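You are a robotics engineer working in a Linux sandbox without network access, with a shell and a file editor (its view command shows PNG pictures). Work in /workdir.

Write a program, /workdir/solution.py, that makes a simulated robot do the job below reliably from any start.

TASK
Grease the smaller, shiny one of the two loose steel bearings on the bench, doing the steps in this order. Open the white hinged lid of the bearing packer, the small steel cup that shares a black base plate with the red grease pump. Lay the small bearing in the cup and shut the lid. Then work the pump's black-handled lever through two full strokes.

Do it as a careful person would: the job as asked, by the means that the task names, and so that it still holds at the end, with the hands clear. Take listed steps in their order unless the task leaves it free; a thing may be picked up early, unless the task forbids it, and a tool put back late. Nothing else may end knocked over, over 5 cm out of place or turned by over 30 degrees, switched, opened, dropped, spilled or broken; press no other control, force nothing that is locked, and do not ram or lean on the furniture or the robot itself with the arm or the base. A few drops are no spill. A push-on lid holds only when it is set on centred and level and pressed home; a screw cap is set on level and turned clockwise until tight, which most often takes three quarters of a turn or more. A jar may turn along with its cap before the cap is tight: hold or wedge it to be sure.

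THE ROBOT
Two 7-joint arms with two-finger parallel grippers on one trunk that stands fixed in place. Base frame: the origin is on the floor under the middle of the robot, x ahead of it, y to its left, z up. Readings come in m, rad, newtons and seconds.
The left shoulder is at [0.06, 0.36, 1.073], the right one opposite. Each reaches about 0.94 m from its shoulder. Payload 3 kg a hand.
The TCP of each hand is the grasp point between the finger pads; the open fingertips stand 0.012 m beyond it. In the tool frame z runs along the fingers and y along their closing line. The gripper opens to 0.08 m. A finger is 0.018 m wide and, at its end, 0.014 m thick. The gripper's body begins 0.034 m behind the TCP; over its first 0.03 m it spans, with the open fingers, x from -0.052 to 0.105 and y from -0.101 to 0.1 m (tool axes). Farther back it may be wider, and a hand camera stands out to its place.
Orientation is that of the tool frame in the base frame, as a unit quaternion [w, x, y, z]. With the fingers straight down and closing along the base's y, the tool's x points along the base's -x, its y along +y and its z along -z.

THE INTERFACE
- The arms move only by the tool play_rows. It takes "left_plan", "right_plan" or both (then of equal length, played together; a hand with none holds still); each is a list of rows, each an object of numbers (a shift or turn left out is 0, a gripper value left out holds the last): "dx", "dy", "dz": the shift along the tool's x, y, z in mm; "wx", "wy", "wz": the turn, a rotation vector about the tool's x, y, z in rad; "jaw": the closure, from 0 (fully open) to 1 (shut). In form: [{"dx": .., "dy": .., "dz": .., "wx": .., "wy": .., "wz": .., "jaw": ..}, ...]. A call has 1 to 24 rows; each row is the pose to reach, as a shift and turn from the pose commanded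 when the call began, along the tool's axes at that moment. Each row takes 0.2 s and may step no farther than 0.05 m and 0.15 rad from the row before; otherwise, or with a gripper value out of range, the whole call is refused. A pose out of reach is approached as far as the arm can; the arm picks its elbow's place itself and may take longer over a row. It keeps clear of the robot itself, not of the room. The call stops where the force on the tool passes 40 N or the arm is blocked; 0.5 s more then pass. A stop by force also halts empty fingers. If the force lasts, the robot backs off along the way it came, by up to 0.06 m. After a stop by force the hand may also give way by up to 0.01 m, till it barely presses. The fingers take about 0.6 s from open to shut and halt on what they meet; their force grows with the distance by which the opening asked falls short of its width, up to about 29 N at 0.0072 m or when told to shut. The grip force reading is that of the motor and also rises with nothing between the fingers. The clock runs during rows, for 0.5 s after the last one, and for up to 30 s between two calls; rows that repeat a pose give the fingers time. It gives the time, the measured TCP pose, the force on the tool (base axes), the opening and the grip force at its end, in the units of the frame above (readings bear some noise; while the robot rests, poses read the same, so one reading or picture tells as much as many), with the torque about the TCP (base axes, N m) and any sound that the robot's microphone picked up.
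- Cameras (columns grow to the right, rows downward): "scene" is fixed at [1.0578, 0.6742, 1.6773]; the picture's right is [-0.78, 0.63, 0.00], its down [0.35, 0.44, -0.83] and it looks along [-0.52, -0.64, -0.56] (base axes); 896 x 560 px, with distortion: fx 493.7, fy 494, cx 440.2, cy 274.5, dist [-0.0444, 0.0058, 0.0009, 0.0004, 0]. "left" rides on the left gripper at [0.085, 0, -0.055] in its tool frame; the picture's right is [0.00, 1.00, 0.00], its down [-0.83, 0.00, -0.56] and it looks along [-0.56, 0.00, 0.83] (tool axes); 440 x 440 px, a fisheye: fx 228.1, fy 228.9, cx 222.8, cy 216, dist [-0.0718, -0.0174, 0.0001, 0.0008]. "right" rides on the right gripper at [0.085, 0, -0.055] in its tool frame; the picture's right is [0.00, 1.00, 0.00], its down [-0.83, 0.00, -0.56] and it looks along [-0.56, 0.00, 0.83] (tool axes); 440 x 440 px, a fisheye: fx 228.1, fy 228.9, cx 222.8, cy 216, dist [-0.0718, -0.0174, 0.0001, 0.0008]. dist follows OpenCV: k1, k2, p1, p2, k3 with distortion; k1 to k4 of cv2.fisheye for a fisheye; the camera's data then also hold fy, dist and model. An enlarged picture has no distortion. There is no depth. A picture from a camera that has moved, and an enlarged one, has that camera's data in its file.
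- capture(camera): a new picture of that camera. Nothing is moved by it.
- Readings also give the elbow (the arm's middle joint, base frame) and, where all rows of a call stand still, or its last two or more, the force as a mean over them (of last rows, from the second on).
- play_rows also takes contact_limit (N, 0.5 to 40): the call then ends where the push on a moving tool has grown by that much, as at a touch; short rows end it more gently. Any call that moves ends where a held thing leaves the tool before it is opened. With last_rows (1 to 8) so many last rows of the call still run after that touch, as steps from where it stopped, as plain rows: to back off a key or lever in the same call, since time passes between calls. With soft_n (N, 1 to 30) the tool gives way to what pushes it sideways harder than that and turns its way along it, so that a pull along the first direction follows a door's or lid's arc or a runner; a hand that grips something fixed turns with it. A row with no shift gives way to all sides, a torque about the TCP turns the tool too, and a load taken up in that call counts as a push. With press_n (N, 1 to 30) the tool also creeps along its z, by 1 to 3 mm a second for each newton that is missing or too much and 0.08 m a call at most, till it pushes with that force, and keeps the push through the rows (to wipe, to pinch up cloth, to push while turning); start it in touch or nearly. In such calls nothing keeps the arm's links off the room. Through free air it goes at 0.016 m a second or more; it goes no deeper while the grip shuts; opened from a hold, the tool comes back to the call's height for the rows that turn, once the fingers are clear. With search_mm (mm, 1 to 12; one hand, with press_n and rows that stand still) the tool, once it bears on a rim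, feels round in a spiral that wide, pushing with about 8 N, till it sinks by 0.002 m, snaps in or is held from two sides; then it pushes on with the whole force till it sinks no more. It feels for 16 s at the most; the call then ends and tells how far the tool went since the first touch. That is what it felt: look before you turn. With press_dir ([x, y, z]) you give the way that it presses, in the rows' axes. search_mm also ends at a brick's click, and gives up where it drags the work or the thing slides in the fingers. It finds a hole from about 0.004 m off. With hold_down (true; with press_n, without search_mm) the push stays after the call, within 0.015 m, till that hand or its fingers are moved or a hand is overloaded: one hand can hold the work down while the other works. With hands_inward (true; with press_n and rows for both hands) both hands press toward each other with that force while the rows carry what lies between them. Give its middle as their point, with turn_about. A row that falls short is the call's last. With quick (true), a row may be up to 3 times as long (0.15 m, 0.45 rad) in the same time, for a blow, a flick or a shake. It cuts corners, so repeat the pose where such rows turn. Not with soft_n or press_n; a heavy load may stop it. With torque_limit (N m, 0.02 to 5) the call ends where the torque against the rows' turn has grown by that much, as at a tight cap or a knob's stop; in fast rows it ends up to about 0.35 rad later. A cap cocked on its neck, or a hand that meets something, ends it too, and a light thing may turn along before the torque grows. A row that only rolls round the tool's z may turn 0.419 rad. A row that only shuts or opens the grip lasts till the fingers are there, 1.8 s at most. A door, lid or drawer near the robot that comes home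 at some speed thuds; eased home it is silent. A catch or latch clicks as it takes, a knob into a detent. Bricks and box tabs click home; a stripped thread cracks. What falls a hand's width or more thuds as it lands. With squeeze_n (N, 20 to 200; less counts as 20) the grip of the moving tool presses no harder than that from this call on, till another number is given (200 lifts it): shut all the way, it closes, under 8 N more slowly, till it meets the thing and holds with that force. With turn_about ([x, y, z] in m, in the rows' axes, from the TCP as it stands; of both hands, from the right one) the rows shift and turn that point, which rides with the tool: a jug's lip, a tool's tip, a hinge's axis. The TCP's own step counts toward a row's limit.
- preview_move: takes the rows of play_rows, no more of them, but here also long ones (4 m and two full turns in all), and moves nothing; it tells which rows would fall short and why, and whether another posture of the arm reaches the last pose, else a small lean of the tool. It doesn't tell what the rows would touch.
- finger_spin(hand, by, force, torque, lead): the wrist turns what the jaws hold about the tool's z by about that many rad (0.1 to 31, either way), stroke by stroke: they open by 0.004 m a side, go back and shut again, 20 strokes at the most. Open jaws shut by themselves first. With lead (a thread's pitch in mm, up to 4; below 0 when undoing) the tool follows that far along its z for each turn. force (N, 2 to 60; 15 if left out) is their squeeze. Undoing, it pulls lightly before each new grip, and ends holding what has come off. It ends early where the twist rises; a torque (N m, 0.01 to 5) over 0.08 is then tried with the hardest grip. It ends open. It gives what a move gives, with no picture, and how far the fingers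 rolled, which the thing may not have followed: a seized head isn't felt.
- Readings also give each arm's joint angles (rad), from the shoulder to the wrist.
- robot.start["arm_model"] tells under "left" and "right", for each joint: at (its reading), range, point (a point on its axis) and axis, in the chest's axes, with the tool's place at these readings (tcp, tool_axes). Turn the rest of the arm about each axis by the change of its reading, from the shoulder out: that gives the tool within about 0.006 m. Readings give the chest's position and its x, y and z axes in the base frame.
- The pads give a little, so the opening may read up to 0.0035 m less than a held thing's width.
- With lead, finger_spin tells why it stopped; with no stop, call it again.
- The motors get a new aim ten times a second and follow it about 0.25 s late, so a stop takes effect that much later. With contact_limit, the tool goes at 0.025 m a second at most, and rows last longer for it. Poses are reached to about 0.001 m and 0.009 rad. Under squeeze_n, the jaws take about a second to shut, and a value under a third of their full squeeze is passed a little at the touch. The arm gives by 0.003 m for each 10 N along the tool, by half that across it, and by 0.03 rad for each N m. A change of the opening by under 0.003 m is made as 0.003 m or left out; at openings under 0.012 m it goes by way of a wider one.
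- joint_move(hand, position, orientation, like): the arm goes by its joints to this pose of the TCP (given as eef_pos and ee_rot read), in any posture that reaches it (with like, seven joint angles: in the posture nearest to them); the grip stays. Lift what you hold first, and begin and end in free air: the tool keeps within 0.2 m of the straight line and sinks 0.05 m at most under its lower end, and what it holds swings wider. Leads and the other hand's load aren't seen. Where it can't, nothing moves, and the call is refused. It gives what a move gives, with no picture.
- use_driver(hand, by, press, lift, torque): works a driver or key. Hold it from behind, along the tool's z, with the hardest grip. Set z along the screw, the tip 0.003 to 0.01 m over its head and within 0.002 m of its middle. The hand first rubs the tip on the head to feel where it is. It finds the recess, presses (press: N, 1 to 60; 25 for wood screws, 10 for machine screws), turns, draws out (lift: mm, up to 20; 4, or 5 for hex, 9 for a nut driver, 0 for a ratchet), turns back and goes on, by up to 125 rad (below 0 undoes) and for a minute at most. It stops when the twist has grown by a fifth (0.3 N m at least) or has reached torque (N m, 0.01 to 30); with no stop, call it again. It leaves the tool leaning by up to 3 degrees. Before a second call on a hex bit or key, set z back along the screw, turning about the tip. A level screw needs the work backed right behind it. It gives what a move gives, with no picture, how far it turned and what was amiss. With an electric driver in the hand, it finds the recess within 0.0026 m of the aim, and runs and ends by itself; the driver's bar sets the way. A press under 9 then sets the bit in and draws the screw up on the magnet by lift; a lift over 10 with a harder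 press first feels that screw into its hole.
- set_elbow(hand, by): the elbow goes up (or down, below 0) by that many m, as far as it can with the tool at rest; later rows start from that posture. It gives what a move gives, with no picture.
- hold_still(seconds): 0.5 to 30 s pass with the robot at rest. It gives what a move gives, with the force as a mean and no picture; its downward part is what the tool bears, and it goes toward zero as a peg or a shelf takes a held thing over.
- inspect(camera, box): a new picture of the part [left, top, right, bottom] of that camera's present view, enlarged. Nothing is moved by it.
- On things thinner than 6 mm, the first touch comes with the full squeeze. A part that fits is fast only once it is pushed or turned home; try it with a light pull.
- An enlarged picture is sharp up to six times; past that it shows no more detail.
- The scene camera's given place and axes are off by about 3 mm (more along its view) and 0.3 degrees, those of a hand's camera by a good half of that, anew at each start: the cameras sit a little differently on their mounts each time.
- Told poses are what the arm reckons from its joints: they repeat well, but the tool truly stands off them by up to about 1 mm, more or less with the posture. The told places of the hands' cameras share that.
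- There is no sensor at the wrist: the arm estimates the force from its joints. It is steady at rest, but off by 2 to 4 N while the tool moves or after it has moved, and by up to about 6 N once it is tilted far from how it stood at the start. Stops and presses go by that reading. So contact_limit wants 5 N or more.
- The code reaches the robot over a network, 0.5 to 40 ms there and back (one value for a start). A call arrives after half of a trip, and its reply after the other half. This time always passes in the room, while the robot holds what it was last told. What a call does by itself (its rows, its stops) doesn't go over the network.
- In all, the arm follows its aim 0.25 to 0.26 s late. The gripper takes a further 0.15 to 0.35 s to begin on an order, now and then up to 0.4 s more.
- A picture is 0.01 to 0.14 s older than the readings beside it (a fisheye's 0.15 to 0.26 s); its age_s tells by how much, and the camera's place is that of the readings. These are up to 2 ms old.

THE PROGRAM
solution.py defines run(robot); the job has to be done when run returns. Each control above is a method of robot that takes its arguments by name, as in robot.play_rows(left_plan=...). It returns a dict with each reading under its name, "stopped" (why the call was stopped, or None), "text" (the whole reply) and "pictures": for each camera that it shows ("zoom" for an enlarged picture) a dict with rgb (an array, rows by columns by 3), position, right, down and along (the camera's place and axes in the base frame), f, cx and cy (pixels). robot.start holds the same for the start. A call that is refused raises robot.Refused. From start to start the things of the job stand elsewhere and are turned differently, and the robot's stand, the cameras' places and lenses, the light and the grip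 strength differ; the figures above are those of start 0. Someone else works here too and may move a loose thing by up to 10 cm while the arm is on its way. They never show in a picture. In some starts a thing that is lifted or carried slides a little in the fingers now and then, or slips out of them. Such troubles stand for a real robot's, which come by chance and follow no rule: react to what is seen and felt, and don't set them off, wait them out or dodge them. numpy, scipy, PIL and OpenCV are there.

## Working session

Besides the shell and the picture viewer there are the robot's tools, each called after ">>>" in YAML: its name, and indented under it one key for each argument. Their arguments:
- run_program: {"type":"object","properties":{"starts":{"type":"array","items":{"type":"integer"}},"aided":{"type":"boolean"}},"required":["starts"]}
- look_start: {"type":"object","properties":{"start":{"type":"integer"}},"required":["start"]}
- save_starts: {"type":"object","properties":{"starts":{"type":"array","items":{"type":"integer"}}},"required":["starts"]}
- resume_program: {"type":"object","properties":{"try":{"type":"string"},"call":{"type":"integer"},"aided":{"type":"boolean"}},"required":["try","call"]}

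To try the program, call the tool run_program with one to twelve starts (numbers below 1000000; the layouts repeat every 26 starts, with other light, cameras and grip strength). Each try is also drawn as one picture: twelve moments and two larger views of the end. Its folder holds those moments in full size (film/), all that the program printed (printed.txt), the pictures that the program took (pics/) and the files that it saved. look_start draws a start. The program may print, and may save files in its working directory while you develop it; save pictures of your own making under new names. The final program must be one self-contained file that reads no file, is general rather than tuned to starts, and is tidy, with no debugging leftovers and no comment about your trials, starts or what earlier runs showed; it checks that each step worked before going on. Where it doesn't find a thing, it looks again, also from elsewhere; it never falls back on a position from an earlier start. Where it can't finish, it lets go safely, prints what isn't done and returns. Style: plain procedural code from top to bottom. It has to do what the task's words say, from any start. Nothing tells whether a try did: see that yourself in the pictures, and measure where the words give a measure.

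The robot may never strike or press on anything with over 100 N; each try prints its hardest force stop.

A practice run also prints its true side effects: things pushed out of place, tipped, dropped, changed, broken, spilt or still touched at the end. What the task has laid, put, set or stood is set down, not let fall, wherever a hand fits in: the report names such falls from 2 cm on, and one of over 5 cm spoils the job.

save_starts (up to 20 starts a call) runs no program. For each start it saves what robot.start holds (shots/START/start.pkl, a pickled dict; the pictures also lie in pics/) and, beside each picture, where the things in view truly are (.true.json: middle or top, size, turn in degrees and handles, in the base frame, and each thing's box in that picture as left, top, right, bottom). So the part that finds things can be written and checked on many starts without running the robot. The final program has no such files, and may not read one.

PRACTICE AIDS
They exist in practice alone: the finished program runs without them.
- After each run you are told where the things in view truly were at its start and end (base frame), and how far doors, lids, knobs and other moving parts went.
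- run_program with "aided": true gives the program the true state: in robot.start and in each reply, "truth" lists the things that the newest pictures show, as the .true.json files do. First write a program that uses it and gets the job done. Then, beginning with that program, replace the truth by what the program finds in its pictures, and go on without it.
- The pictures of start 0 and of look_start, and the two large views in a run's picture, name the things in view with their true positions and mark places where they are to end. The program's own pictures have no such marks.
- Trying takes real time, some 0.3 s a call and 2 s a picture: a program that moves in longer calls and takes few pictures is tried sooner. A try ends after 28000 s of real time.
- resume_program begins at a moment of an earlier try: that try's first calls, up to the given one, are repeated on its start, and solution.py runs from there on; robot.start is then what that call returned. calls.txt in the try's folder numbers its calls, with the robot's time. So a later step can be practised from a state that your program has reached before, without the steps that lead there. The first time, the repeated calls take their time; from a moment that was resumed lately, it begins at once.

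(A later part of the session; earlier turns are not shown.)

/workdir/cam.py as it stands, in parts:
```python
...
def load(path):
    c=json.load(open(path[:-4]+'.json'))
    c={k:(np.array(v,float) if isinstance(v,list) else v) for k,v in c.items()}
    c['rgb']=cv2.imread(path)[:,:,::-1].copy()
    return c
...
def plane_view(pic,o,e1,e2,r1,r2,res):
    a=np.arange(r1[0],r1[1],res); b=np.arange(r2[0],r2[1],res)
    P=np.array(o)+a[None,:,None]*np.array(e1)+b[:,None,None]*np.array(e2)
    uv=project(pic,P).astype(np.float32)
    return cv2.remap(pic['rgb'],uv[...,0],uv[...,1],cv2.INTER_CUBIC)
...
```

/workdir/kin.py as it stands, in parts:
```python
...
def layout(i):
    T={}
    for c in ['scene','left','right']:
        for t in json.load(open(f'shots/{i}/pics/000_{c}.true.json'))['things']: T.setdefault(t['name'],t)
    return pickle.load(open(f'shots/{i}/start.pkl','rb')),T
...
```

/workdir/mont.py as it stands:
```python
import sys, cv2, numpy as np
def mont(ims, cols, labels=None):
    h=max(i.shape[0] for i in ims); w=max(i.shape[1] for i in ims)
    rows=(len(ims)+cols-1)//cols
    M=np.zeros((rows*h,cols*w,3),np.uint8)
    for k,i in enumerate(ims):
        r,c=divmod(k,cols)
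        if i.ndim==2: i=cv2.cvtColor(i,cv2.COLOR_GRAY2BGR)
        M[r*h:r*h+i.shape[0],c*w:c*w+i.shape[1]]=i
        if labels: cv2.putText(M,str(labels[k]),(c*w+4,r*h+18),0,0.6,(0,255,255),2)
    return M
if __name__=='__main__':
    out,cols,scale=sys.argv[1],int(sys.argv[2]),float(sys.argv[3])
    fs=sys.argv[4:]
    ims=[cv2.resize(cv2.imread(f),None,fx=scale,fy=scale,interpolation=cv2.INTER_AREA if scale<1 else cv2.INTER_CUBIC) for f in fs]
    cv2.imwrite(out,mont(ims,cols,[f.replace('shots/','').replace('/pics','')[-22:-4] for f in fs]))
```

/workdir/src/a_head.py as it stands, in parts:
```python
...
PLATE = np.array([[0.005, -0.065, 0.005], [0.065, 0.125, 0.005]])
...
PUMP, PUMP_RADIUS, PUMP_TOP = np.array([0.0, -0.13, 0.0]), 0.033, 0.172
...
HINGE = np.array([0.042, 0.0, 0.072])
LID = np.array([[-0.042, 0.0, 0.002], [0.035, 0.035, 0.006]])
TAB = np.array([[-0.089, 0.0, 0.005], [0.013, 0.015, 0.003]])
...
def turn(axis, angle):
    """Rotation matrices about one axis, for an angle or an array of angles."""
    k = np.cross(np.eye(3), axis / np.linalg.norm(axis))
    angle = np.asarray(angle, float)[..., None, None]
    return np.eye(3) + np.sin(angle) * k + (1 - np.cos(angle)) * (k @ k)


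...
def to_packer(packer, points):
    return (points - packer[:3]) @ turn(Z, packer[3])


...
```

View /workdir/view/a.png

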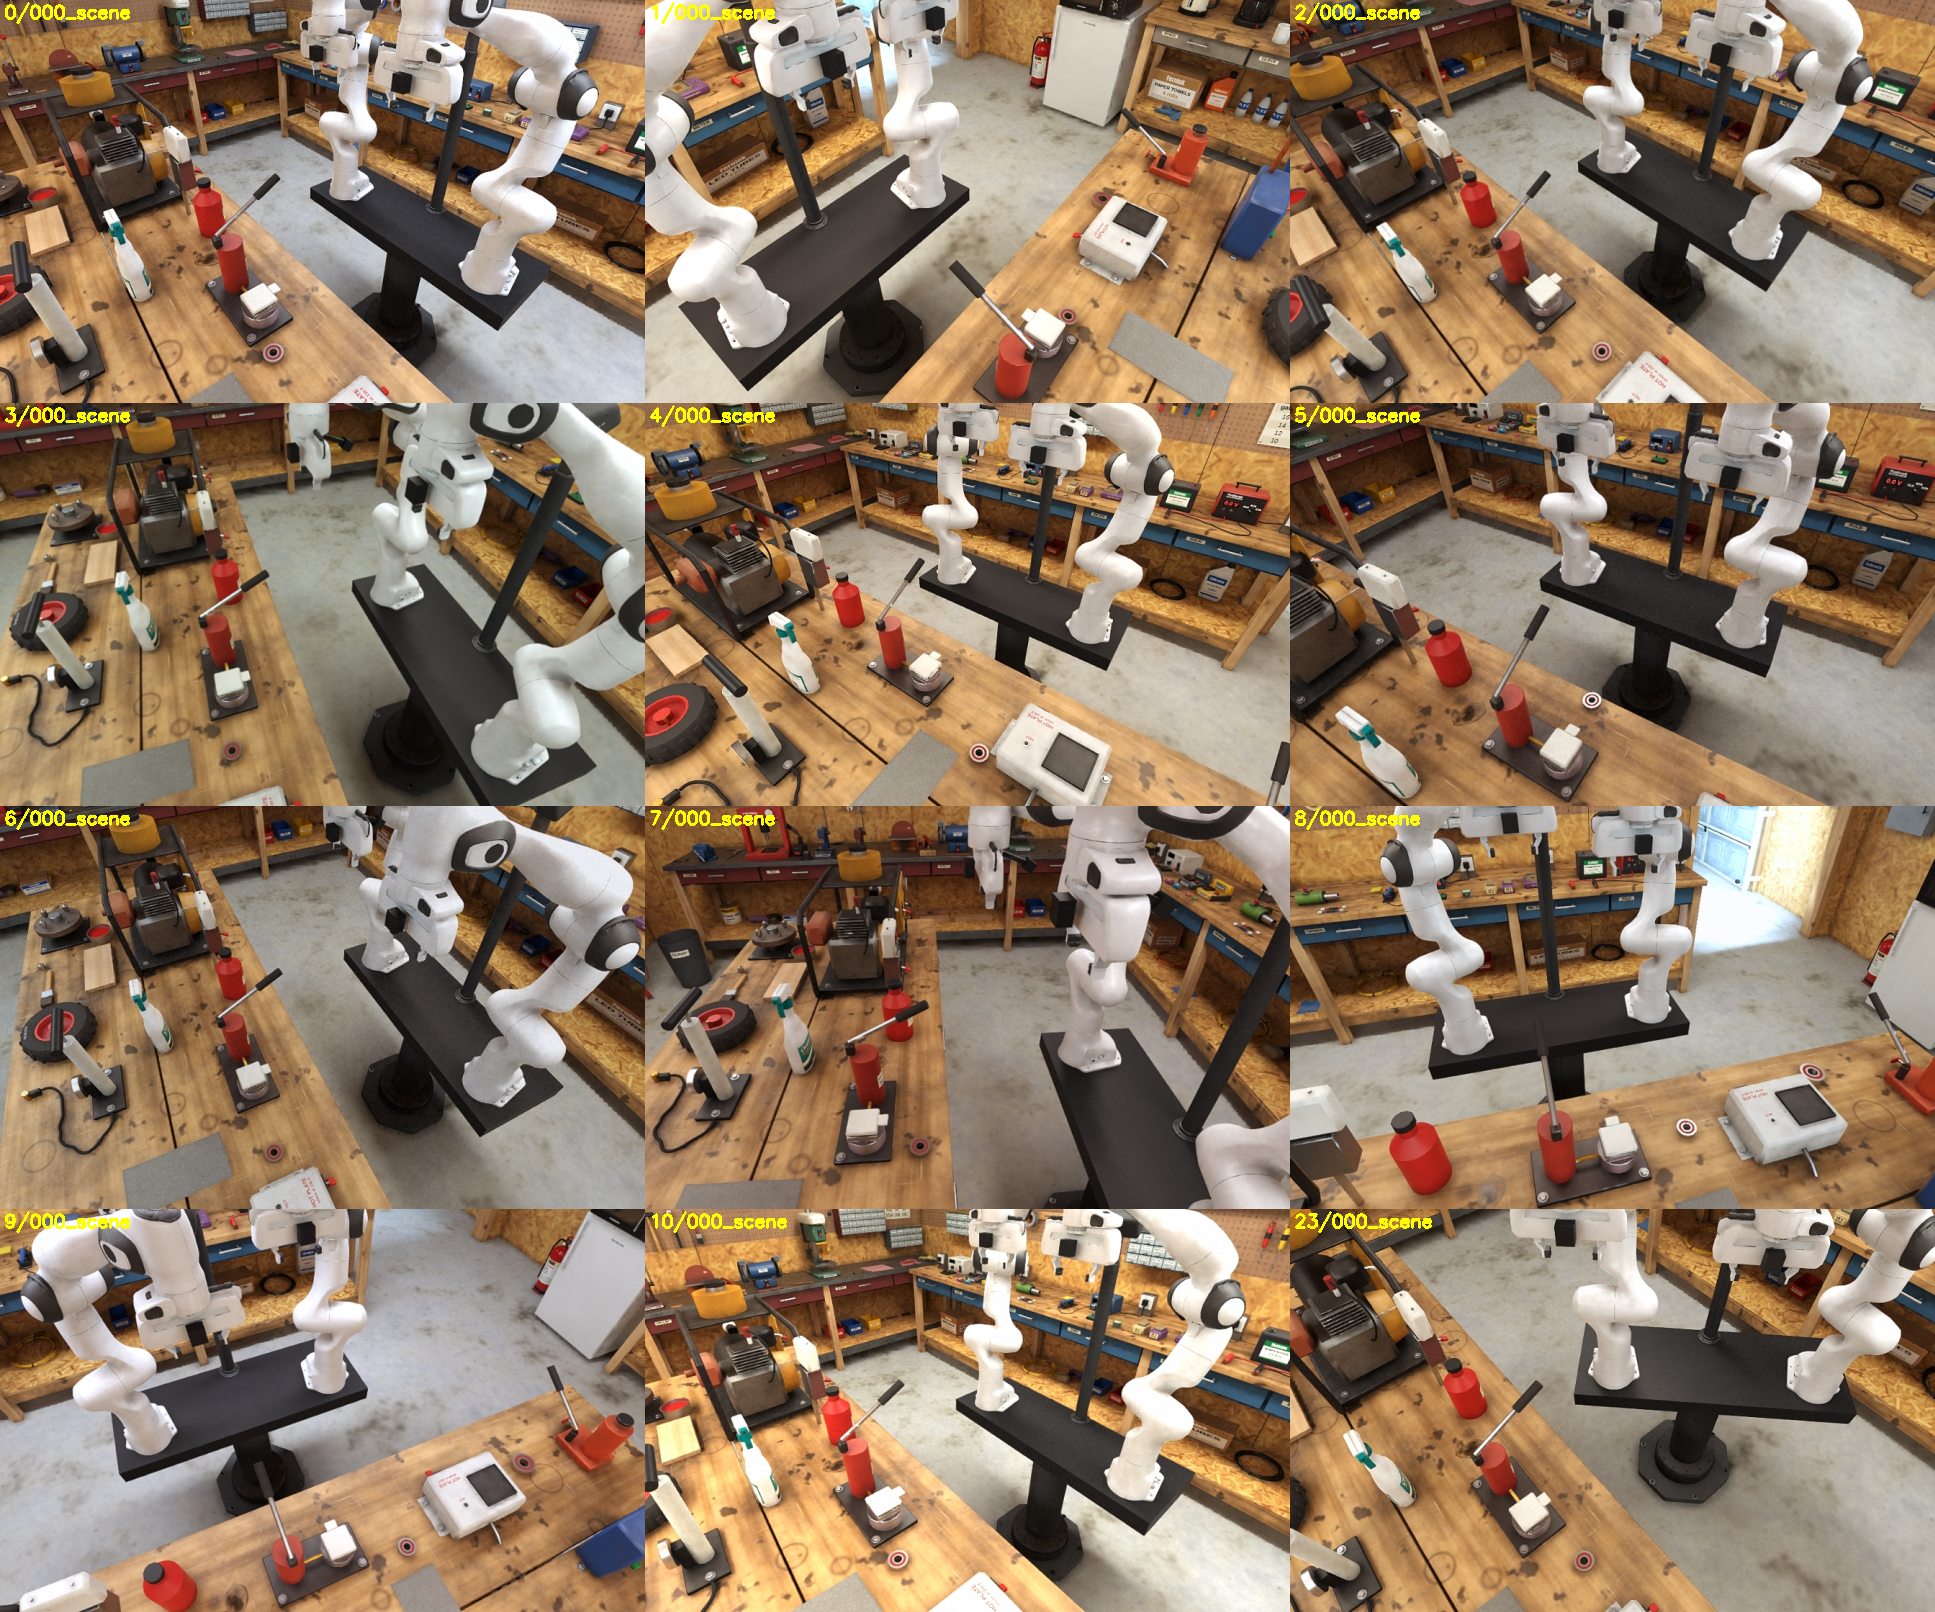

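View /workdir/view/b.png

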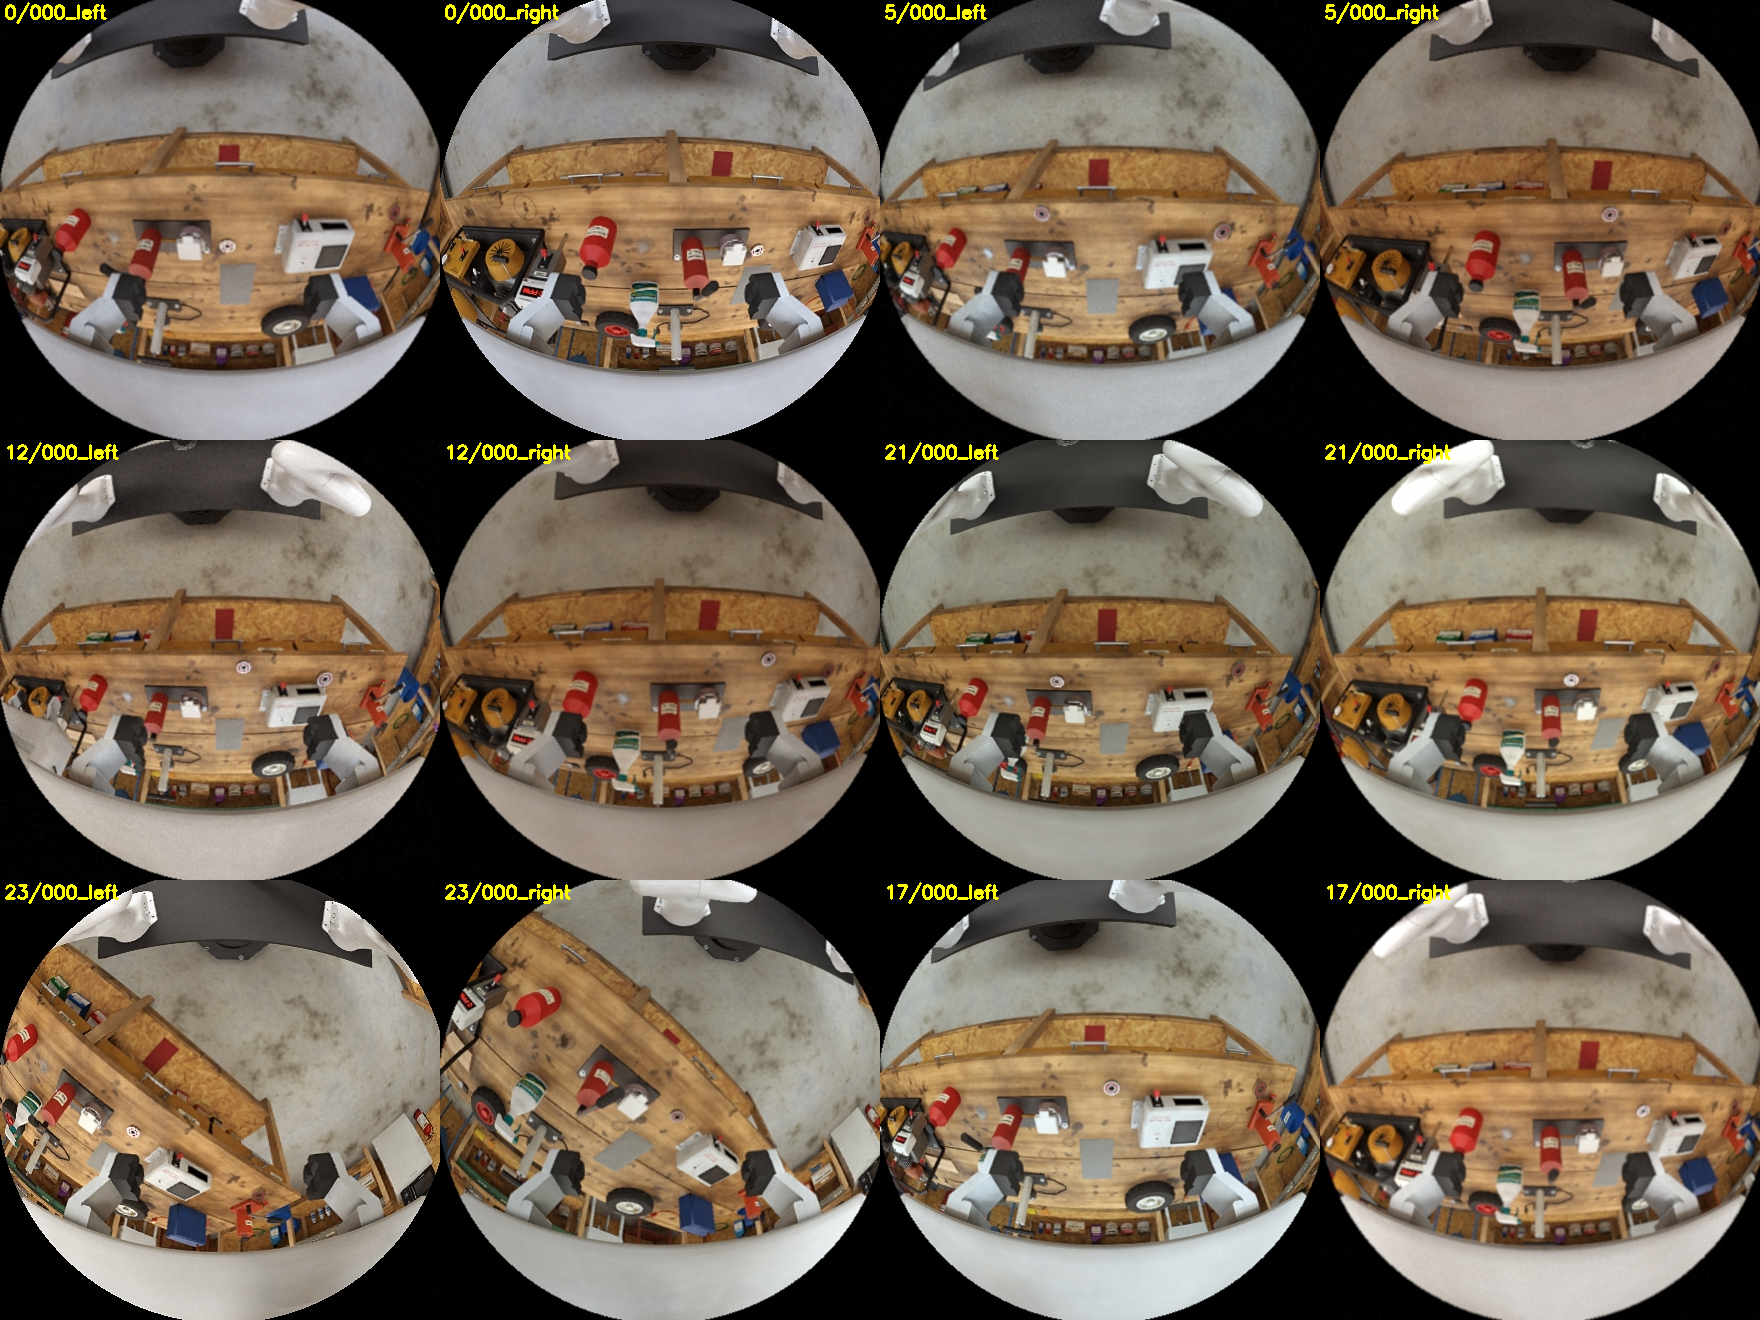

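```bash
cd /workdir; python3 mont.py view/a.png 4 1 runs/004_start0/pics/0{04,08,11}_left.png runs/005_start0/pics/0{04,08,23}_left.png runs/006_start0/pics/0{13,16,18,20,23}_left.png $(ls runs/006_start0/pics/*_left.png | tail -1); ls runs/006_start0/pics runs/007_start0/pics | tr '\n' ' '; cat runs/004_start0/pics/001_zoom.json
```

```text
runs/006_start0/pics: 000_left.json 000_left.png 000_right.json 000_right.png 000_scene.json 000_scene.png 010_scene.json 010_scene.png 012_scene.json 012_scene.png 013_left.json 013_left.png 014_zoom.json 014_zoom.png 016_left.json 016_left.png 018_left.json 018_left.png 020_left.json 020_left.png 023_left.json 023_left.png 024_zoom.json 024_zoom.png 026_left.json 026_left.png 028_left.json 028_left.png 029_zoom.json 029_zoom.png 030_scene.json 030_scene.png 032_left.json 032_left.png 033_zoom.json 033_zoom.png 035_left.json 035_left.png 036_zoom.json 036_zoom.png 037_scene.json 037_scene.png 040_scene.json 040_scene.png 042_left.json 042_left.png  runs/007_start0/pics: 018_left.json 018_left.png 023_scene.json 023_scene.png 025_scene.json 025_scene.png 027_scene.json 027_scene.png 029_scene.json 029_scene.png 031_scene.json 031_scene.png 033_scene.json 033_scene.png 035_scene.json 035_scene.png 040_right.json 040_right.png 042_right.json 042_right.png {"position": [1.0578, 0.6742, 1.6773], "right": [-0.7769, 0.6296, 0.0], "down": [0.353, 0.4357, -0.828], "along": [-0.5213, -0.6433, -0.5608], "f": 2204.7, "cx": 803.3, "cy": -395.6, "age_s": 0.035}
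```

View /workdir/view/a.png

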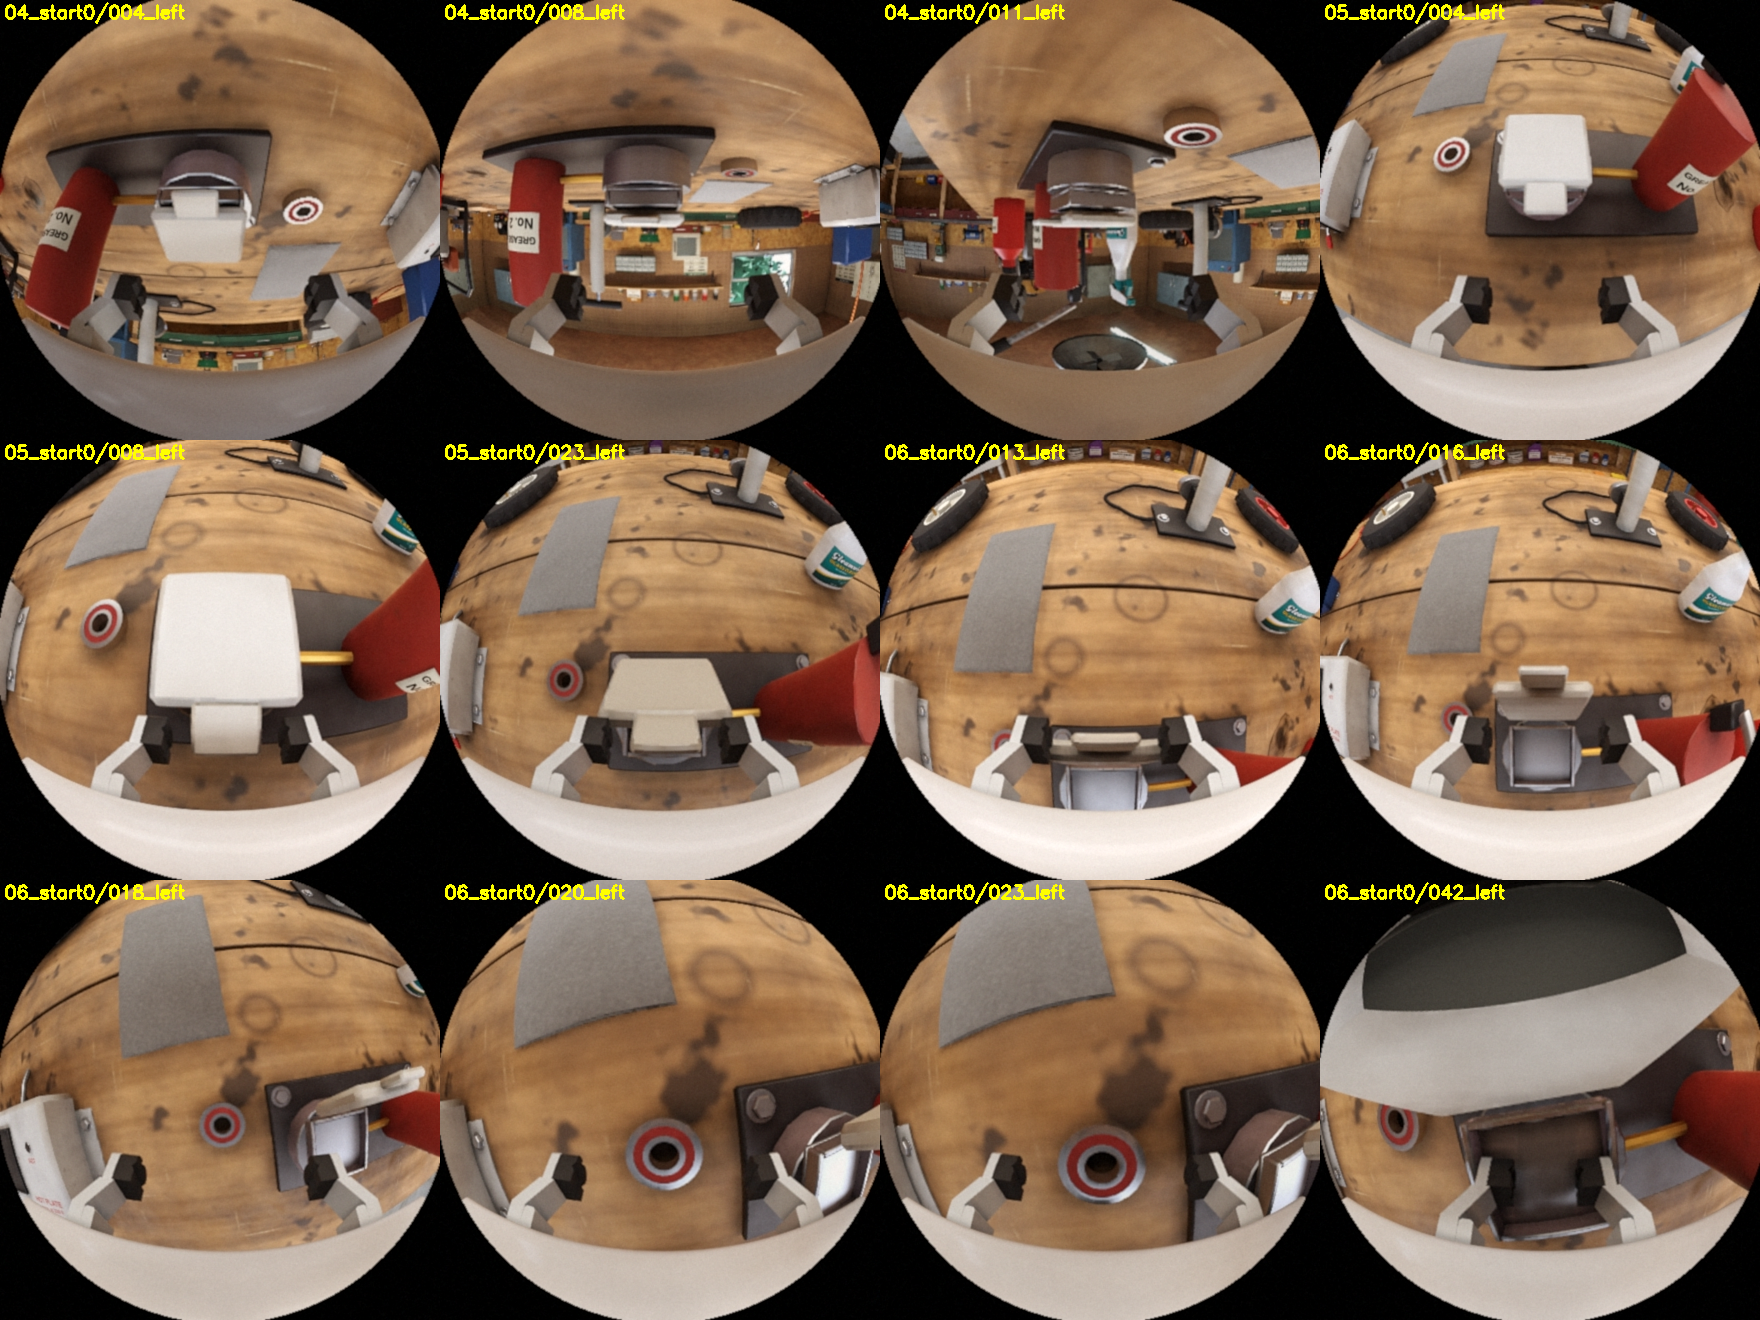

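```bash
cd /workdir; cat > src/b_see.py <<'EOF'
# ---------------------------------------------------------------- seeing

def ramp(values, low, high):
    return np.clip((values - low) / (high - low), 0, 1)


def read_picture(raw):
    """A camera's data with maps of how red, warm, light, wooden and white each pixel is."""
    view = SimpleNamespace(
        place=np.array(raw["position"]), axes=np.array([raw["right"], raw["down"], raw["along"]]),
        focal=np.array([raw["f"], raw.get("fy", raw["f"])]), middle=np.array([raw["cx"], raw["cy"]]),
        dist=raw.get("dist", np.zeros(5)), fisheye=raw.get("model") == "fisheye")
    r, g, b = np.moveaxis(cv2.GaussianBlur(np.float32(raw["rgb"]), (0, 0), 0.6), 2, 0)
    total, redness = r + g + b + 30, np.minimum(r - 2 * g + b, r - g)
    view.red = ramp(redness / total, 0.07, 0.25)
    warmth = ramp((r - b) / total, 0.08, 0.16)
    view.wood = warmth * (1 - view.red)
    level = np.average(r, weights=view.wood + 1e-6)
    view.redness, view.warm, view.light = redness / level, (r - b) / level, b / level
    view.white = ramp(view.light, 0.6, 1.1) * (1 - warmth)
    view.grey = (1 - warmth) * (total > 45)
    return view


def project(view, points):
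    """Pixel columns and rows of points; those out of the lens's field land outside the picture."""
    x, y, z = np.moveaxis((points - view.place) @ view.axes.T, -1, 0)
    k, across = view.dist, np.hypot(x, y) + 1e-9
    off_axis = np.arctan2(across, z)
    if view.fisheye:
        scale = off_axis * np.polyval([*k[::-1], 1], off_axis ** 2) / across
        x, y = x * scale, y * scale
    else:
        x, y = x / np.maximum(z, 1e-3), y / np.maximum(z, 1e-3)
        rr = x * x + y * y
        scale = 1 + rr * (k[0] + rr * (k[1] + rr * k[4])) + 2 * (k[2] * y + k[3] * x)
        x, y = x * scale + k[3] * rr, y * scale + k[2] * rr
    pixels = view.middle + view.focal * np.stack([x, y], -1)
    return np.where(off_axis[..., None] < 1.05, pixels, -10)


def sample(view, tone, points):
    """That map of the view where the points appear in it; 0 outside the picture."""
    rows_and_columns = np.moveaxis(project(view, points), -1, 0)[::-1]
    return ndimage.map_coordinates(getattr(view, tone), rows_and_columns, order=1)


def seen(views, tone, points):
    return np.mean([sample(view, tone, points) for view in views], axis=0)


def climb(score, guess, steps, halvings):
    """Hill-climb from a guess; score rates many rows of numbers at once."""
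    moves = np.array(list(product((0, -1, 1), repeat=len(guess)))) * steps
    for halved in range(halvings):
        for _ in range(12):
            options = guess + moves / 2 ** halved
            scores = score(options)
            guess = options[np.argmax(scores)]
            if np.argmax(scores) == 0:
                break
    return guess, scores.max()


def circle(count):
    return turn(Z, np.linspace(0, 2 * np.pi, count, endpoint=False)) @ X


def outline(box, count):
    """Points round the top of a box, and the outward direction at each."""
    along = np.linspace(-0.85, 0.85, count)[:, None]
    sides = [(X, Y), (Y, X), (-X, Y), (-Y, X)]
    points = np.vstack([box[0] + (out + along * side + Z) * box[1] for out, side in sides])
    return points, np.repeat([out for out, _ in sides], count, axis=0)


def placed(packers, points):
    """Points of the packer in the base frame, for each of many packers."""
    return packers[:, None, :3] + points @ turn(Z, packers[:, 3]).swapaxes(1, 2)


def packer_likeness(views, packers):
    """From 0 to 1: how well a white lid, a red pump and a dark plate on wood show there."""
    edge, outward = outline(PLATE, 4)
    lid, inward = outline(LID, 2)
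    parts = [("white", HINGE + lid - 0.012 * inward), ("grey", edge - 0.012 * outward),
             ("red", PUMP + np.linspace(0.03, PUMP_TOP, 7)[:, None] * Z),
             ("wood", edge * [1, 1, 0] + 0.015 * outward)]
    shares = [seen(views, tone, placed(packers, points)).mean(1) for tone, points in parts]
    return np.prod(shares, axis=0) ** 0.25


def find_packer(views):
    """Search all the space within reach for the packer. Gives it and its likeness."""
    feet = np.mgrid[0.2:1.15:0.02, -1.0:1.0:0.02, 0.6:1.2:0.02].reshape(3, -1).T
    white = seen(views, "white", feet + HINGE[2] * Z)
    feet, white = feet[white > 0.4], white[white > 0.4]
    promise = white * seen(views, "wood", feet[:, None] + 0.1 * circle(8)).mean(1)
    packers = np.array([(*foot, heading) for foot in feet[np.argsort(-promise)[:600]]
                        for heading in np.radians(np.arange(-180, 180, 15))]).reshape(-1, 4)
    best = packers[np.argsort(-packer_likeness(views, packers))[:5]]
    fits = [climb(lambda options: packer_likeness(views, options), packer,
                  [0.008, 0.008, 0.008, 0.08], 2) for packer in best]
    return max(fits, key=lambda fit: fit[1], default=(None, 0))


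def packer_contrast(views, packers, spread):
    """How sharply the outlines of the plate, the shut lid, its tab and the pump's top show."""
    parts = [("warm", -1.0, *outline(PLATE, 16), 2 * PLATE[1, 2]),
             ("light", 0.3, *outline(LID + [HINGE - 0.003 * Z, 0 * Z], 8), 0.006),
             ("light", 0.1, *outline(TAB + [HINGE - 0.001 * Z, 0 * Z], 4), 0.004)]
    contrast = 0
    for view, (tone, weight, points, outward, height) in product(views, parts):
        near_side = np.sum((to_packer(packers[0], view.place) - points) * outward, axis=1) > 0
        points = points - height * near_side[:, None] * Z
        inside, outside = (sample(view, tone, placed(packers, points + side * spread * outward))
                           for side in (-1, 1))
        contrast += np.tanh(weight * (inside - outside) / abs(weight)).mean(1) * abs(weight)
    return contrast / len(views)


def fit_packer(views, packer, spreads):
    for spread in spreads:
        packer, contrast = climb(lambda options: packer_contrast(views, options, spread), packer,
                                 spread * np.array([0.5, 0.5, 0.5, 5]), 3)
    return packer, contrast


EOF
cat > t_coarse.py <<'EOF'
import time,sys
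exec(open('src/a_head.py').read()); exec(open('src/b_see.py').read())
from kin import layout
np.set_printoptions(precision=1,suppress=True,linewidth=220)
for i in range(26):
    s,T=layout(i); t=time.time()
    tr=np.array([*T['packer cup']['top'][:2],0.9,np.radians(T['packer cup']['yaw']+90)])
    V=[read_picture(p) for p in s['pictures'].values()]
    p,l=find_packer(V); t1=time.time()
    p2,c=fit_packer(V,p,(0.008,0.004))
    sc=np.array([1000,1000,1000,57.3])
    print(i,(p-tr)*sc,f'{l:.2f}',(p2-tr)*sc,f'{c:.2f} {t1-t:.1f} {time.time()-t1:.1f}')
EOF
python3 t_coarse.py
```

```text
0 [ 0.   0.  -4.  -3.3] 0.84 [-1.5  0.  -0.  -0.5] 0.33 0.8 0.1
1 [-10.  -8.   8.   1.] 0.76 [-6.  -3.   7.   0.2] 0.28 0.7 0.1
2 [ 0. -6. -8.  0.] 0.85 [-1.  -6.   1.  -0.3] 0.35 0.7 0.1
3 [-2.   0.  -4.   3.3] 0.85 [-0.5 -1.  -1.   0.2] 0.37 0.6 0.1
4 [-2.  -2.   0.   1.2] 0.81 [-1.5 -3.   0.5 -0.8] 0.32 0.6 0.1
5 [ 2.  0. -8. -1.] 0.79 [ 2.5 -1.  -3.5  0.4] 0.33 0.5 0.1
6 [ 0. -4. -8. -1.] 0.85 [ 1.  -2.5  0.5 -0.2] 0.36 0.5 0.1
7 [-2. -6.  0.  0.] 0.85 [-1.  -5.5  4.  -0.6] 0.39 0.5 0.1
8 [ 2. -4. -8.  0.] 0.80 [-0.5 -2.  -4.  -0.3] 0.28 0.6 0.1
9 [-2.  -6.  -4.  -2.3] 0.84 [-1.  -0.5  2.   0. ] 0.33 0.8 0.2
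10 [-6. -2. -4. -1.] 0.82 [-2.5 -3.   2.5 -0.2] 0.32 0.9 0.2
11 [-4. -2. -4. -1.] 0.86 [-2.  -0.5 -0.5  0.1] 0.33 0.9 0.2
12 [-2.   0.  -4.   1.2] 0.83 [-1.   2.5 -2.   0.4] 0.30 0.9 0.1
13 [ 0.  0. -4.  0.] 0.80 [-3.5 -1.   4.   0. ] 0.29 0.4 0.1
14 [-2.   0.  -0.   2.3] 0.86 [-0.5 -3.5  3.   0. ] 0.38 0.6 0.1
15 [ 0.  -2.  -4.   1.2] 0.83 [-2.  -3.  -3.   0.4] 0.31 0.6 0.1
16 [-4.   2.  -0.   2.3] 0.88 [-3.5 -0.5  4.5  0. ] 0.34 0.6 0.1
17 [ 4.  -2.  -8.   1.2] 0.86 [ 3.  -3.  -2.5  0.4] 0.33 0.6 0.1
18 [ 0.  -2.  -8.   1.2] 0.85 [ 2.5  0.5 -5.   0.1] 0.31 0.6 0.1
19 [ 0.   2.  -0.   2.3] 0.83 [-1.  -3.   5.5 -0.3] 0.32 0.6 0.1
20 [-2.  -2.  -4.   1.2] 0.82 [ 1.  -3.5  0.5  0.1] 0.34 0.7 0.1
21 [-6. -4. -0.  0.] 0.83 [-2.5 -1.5  4.5 -0.6] 0.30 0.6 0.1
22 [-4.   0.   4.   2.3] 0.84 [-4.  -1.5  4.5 -0.3] 0.33 0.6 0.1
23 [ 2.   0.  -4.   1.2] 0.85 [ 3.  -5.5 -4.   0.1] 0.34 0.6 0.2
24 [-4. -6. -4.  0.] 0.82 [-5.5 -2.   4.   0. ] 0.34 0.6 0.1
25 [-8.  0. -0.  0.] 0.86 [-4.5 -3.   3.5 -0.3] 0.37 0.6 0.1
```

```bash
cd /workdir; cat > m4.py <<'EOF'
exec(open('src/a_head.py').read()); exec(open('src/b_see.py').read())
from cam import load, plane_view
from kin import layout
from mont import mont
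np.set_printoptions(precision=2,suppress=True,linewidth=220)
s,T=layout(0); b=np.array(T['wheel bearing']['centre'])+0.007*Z
ims=[]
for f in ['runs/006_start0/pics/020_left.png','runs/006_start0/pics/023_left.png','runs/005_start0/pics/008_left.png','runs/006_start0/pics/018_left.png']:
    p=load(f); v=read_picture(p)
    sc=lambda o: (sample(v,'redness',o[:,None]*[1,1,0]+b*Z+o[:,2,None,None]*0.015*circle(48))).mean(1)
    c,_=climb(lambda o: sample(v,'redness',np.c_[o,np.full(len(o),b[2])][:,None]+0.0165*circle(48)).mean(1),b[:2],[0.001,0.001],4)
    c=np.r_[c,b[2]]
    rs=np.arange(0.004,0.027,0.0005)
    pr=sample(v,'redness',c+rs[:,None,None]*circle(48)).mean(1); pl=sample(v,'light',c+rs[:,None,None]*circle(48)).mean(1)
    h=(pr.max()+np.median(pr[(rs>0.020)&(rs<0.023)]))/2; k=pr.argmax()
    print(f,(c-b)*1000, 'inner',np.interp(h,pr[:k],rs[:k])*1000,'outer',np.interp(-h,-pr[k:k+10],rs[k:k+10])*1000); print(pr); print(pl)
    ims.append(plane_view(p,c,X,Y,(-0.04,0.04),(-0.04,0.04),0.0002)[:,:,::-1])
for i,cam,uv in [(9,'scene',None),(8,'scene',None),(1,'scene',None),(5,'left',None)]:
    s,T=layout(i); p=s['pictures'][cam]; c=np.array([*T['packer cup']['top'][:2],0.917])
    ims.append(plane_view(p,c,X,Y,(-0.25,0.15),(0.4,0.8),0.001)[:,:,::-1])
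cv2.imwrite('view/a.png',mont(ims,4))
EOF
python3 m4.py
```

```text
runs/006_start0/pics/020_left.png [-2.5 -3.   0. ] inner 13.64990078588433 outer 19.30575135974687
[0.03 0.03 0.03 0.03 0.04 0.04 0.04 0.04 0.05 0.05 0.05 0.05 0.04 0.03 0.02 0.03 0.05 0.09 0.17 0.27 0.37 0.46 0.52 0.54 0.56 0.56 0.56 0.54 0.51 0.45 0.36 0.26 0.16 0.09 0.05 0.03 0.02 0.02 0.03 0.04 0.05 0.06 0.06
 0.05 0.05 0.05]
[0.04 0.05 0.06 0.07 0.08 0.08 0.09 0.09 0.11 0.16 0.28 0.46 0.63 0.75 0.82 0.85 0.85 0.82 0.74 0.61 0.46 0.34 0.27 0.24 0.23 0.23 0.23 0.24 0.27 0.33 0.45 0.61 0.74 0.83 0.87 0.88 0.87 0.86 0.83 0.79 0.71 0.61 0.5
 0.42 0.37 0.35]
runs/006_start0/pics/023_left.png [-2.13 -0.5   0.  ] inner 13.633884939613043 outer 19.290828067766867
[0.03 0.03 0.03 0.04 0.04 0.04 0.04 0.05 0.05 0.05 0.05 0.05 0.04 0.03 0.03 0.03 0.04 0.08 0.15 0.25 0.36 0.44 0.49 0.52 0.52 0.52 0.52 0.51 0.48 0.42 0.34 0.24 0.15 0.08 0.04 0.03 0.03 0.03 0.04 0.04 0.05 0.05 0.06
 0.05 0.05 0.05]
[0.07 0.07 0.08 0.08 0.08 0.08 0.09 0.09 0.1  0.14 0.23 0.37 0.52 0.63 0.71 0.76 0.78 0.77 0.7  0.56 0.4  0.28 0.22 0.2  0.2  0.2  0.2  0.21 0.24 0.31 0.44 0.6  0.74 0.82 0.83 0.81 0.77 0.75 0.72 0.68 0.63 0.56 0.47
 0.4  0.37 0.35]
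runs/005_start0/pics/008_left.png [ 0.62 -0.37  0.  ] inner 13.584461656207226 outer 19.01268108092495
[0.05 0.05 0.05 0.05 0.05 0.04 0.04 0.04 0.04 0.03 0.03 0.03 0.04 0.05 0.06 0.09 0.12 0.17 0.23 0.3  0.37 0.43 0.48 0.52 0.54 0.54 0.52 0.49 0.44 0.38 0.31 0.25 0.19 0.13 0.1  0.07 0.05 0.04 0.04 0.03 0.03 0.03 0.03
 0.02 0.02 0.02]
[0.12 0.12 0.12 0.12 0.12 0.13 0.14 0.17 0.24 0.33 0.44 0.57 0.68 0.77 0.82 0.84 0.82 0.77 0.7  0.61 0.52 0.45 0.39 0.36 0.34 0.34 0.35 0.37 0.42 0.49 0.58 0.67 0.75 0.82 0.86 0.89 0.9  0.89 0.87 0.83 0.76 0.68 0.61
 0.54 0.5  0.47]
runs/006_start0/pics/018_left.png [-1.63 -1.62  0.  ] inner 13.265515270068628 outer 18.989200633163726
[0.02 0.02 0.02 0.02 0.02 0.03 0.03 0.03 0.03 0.04 0.04 0.04 0.05 0.06 0.08 0.11 0.16 0.22 0.28 0.35 0.41 0.46 0.5  0.53 0.54 0.53 0.52 0.48 0.43 0.38 0.31 0.25 0.19 0.14 0.1  0.08 0.06 0.06 0.05 0.05 0.05 0.05 0.05
 0.05 0.05 0.05]
[0.05 0.05 0.05 0.05 0.06 0.07 0.1  0.14 0.2  0.28 0.37 0.46 0.54 0.6  0.63 0.64 0.62 0.58 0.53 0.47 0.4  0.35 0.31 0.28 0.27 0.27 0.28 0.31 0.36 0.41 0.48 0.54 0.6  0.64 0.67 0.68 0.68 0.66 0.63 0.59 0.54 0.49 0.44
 0.4  0.38 0.36]
```

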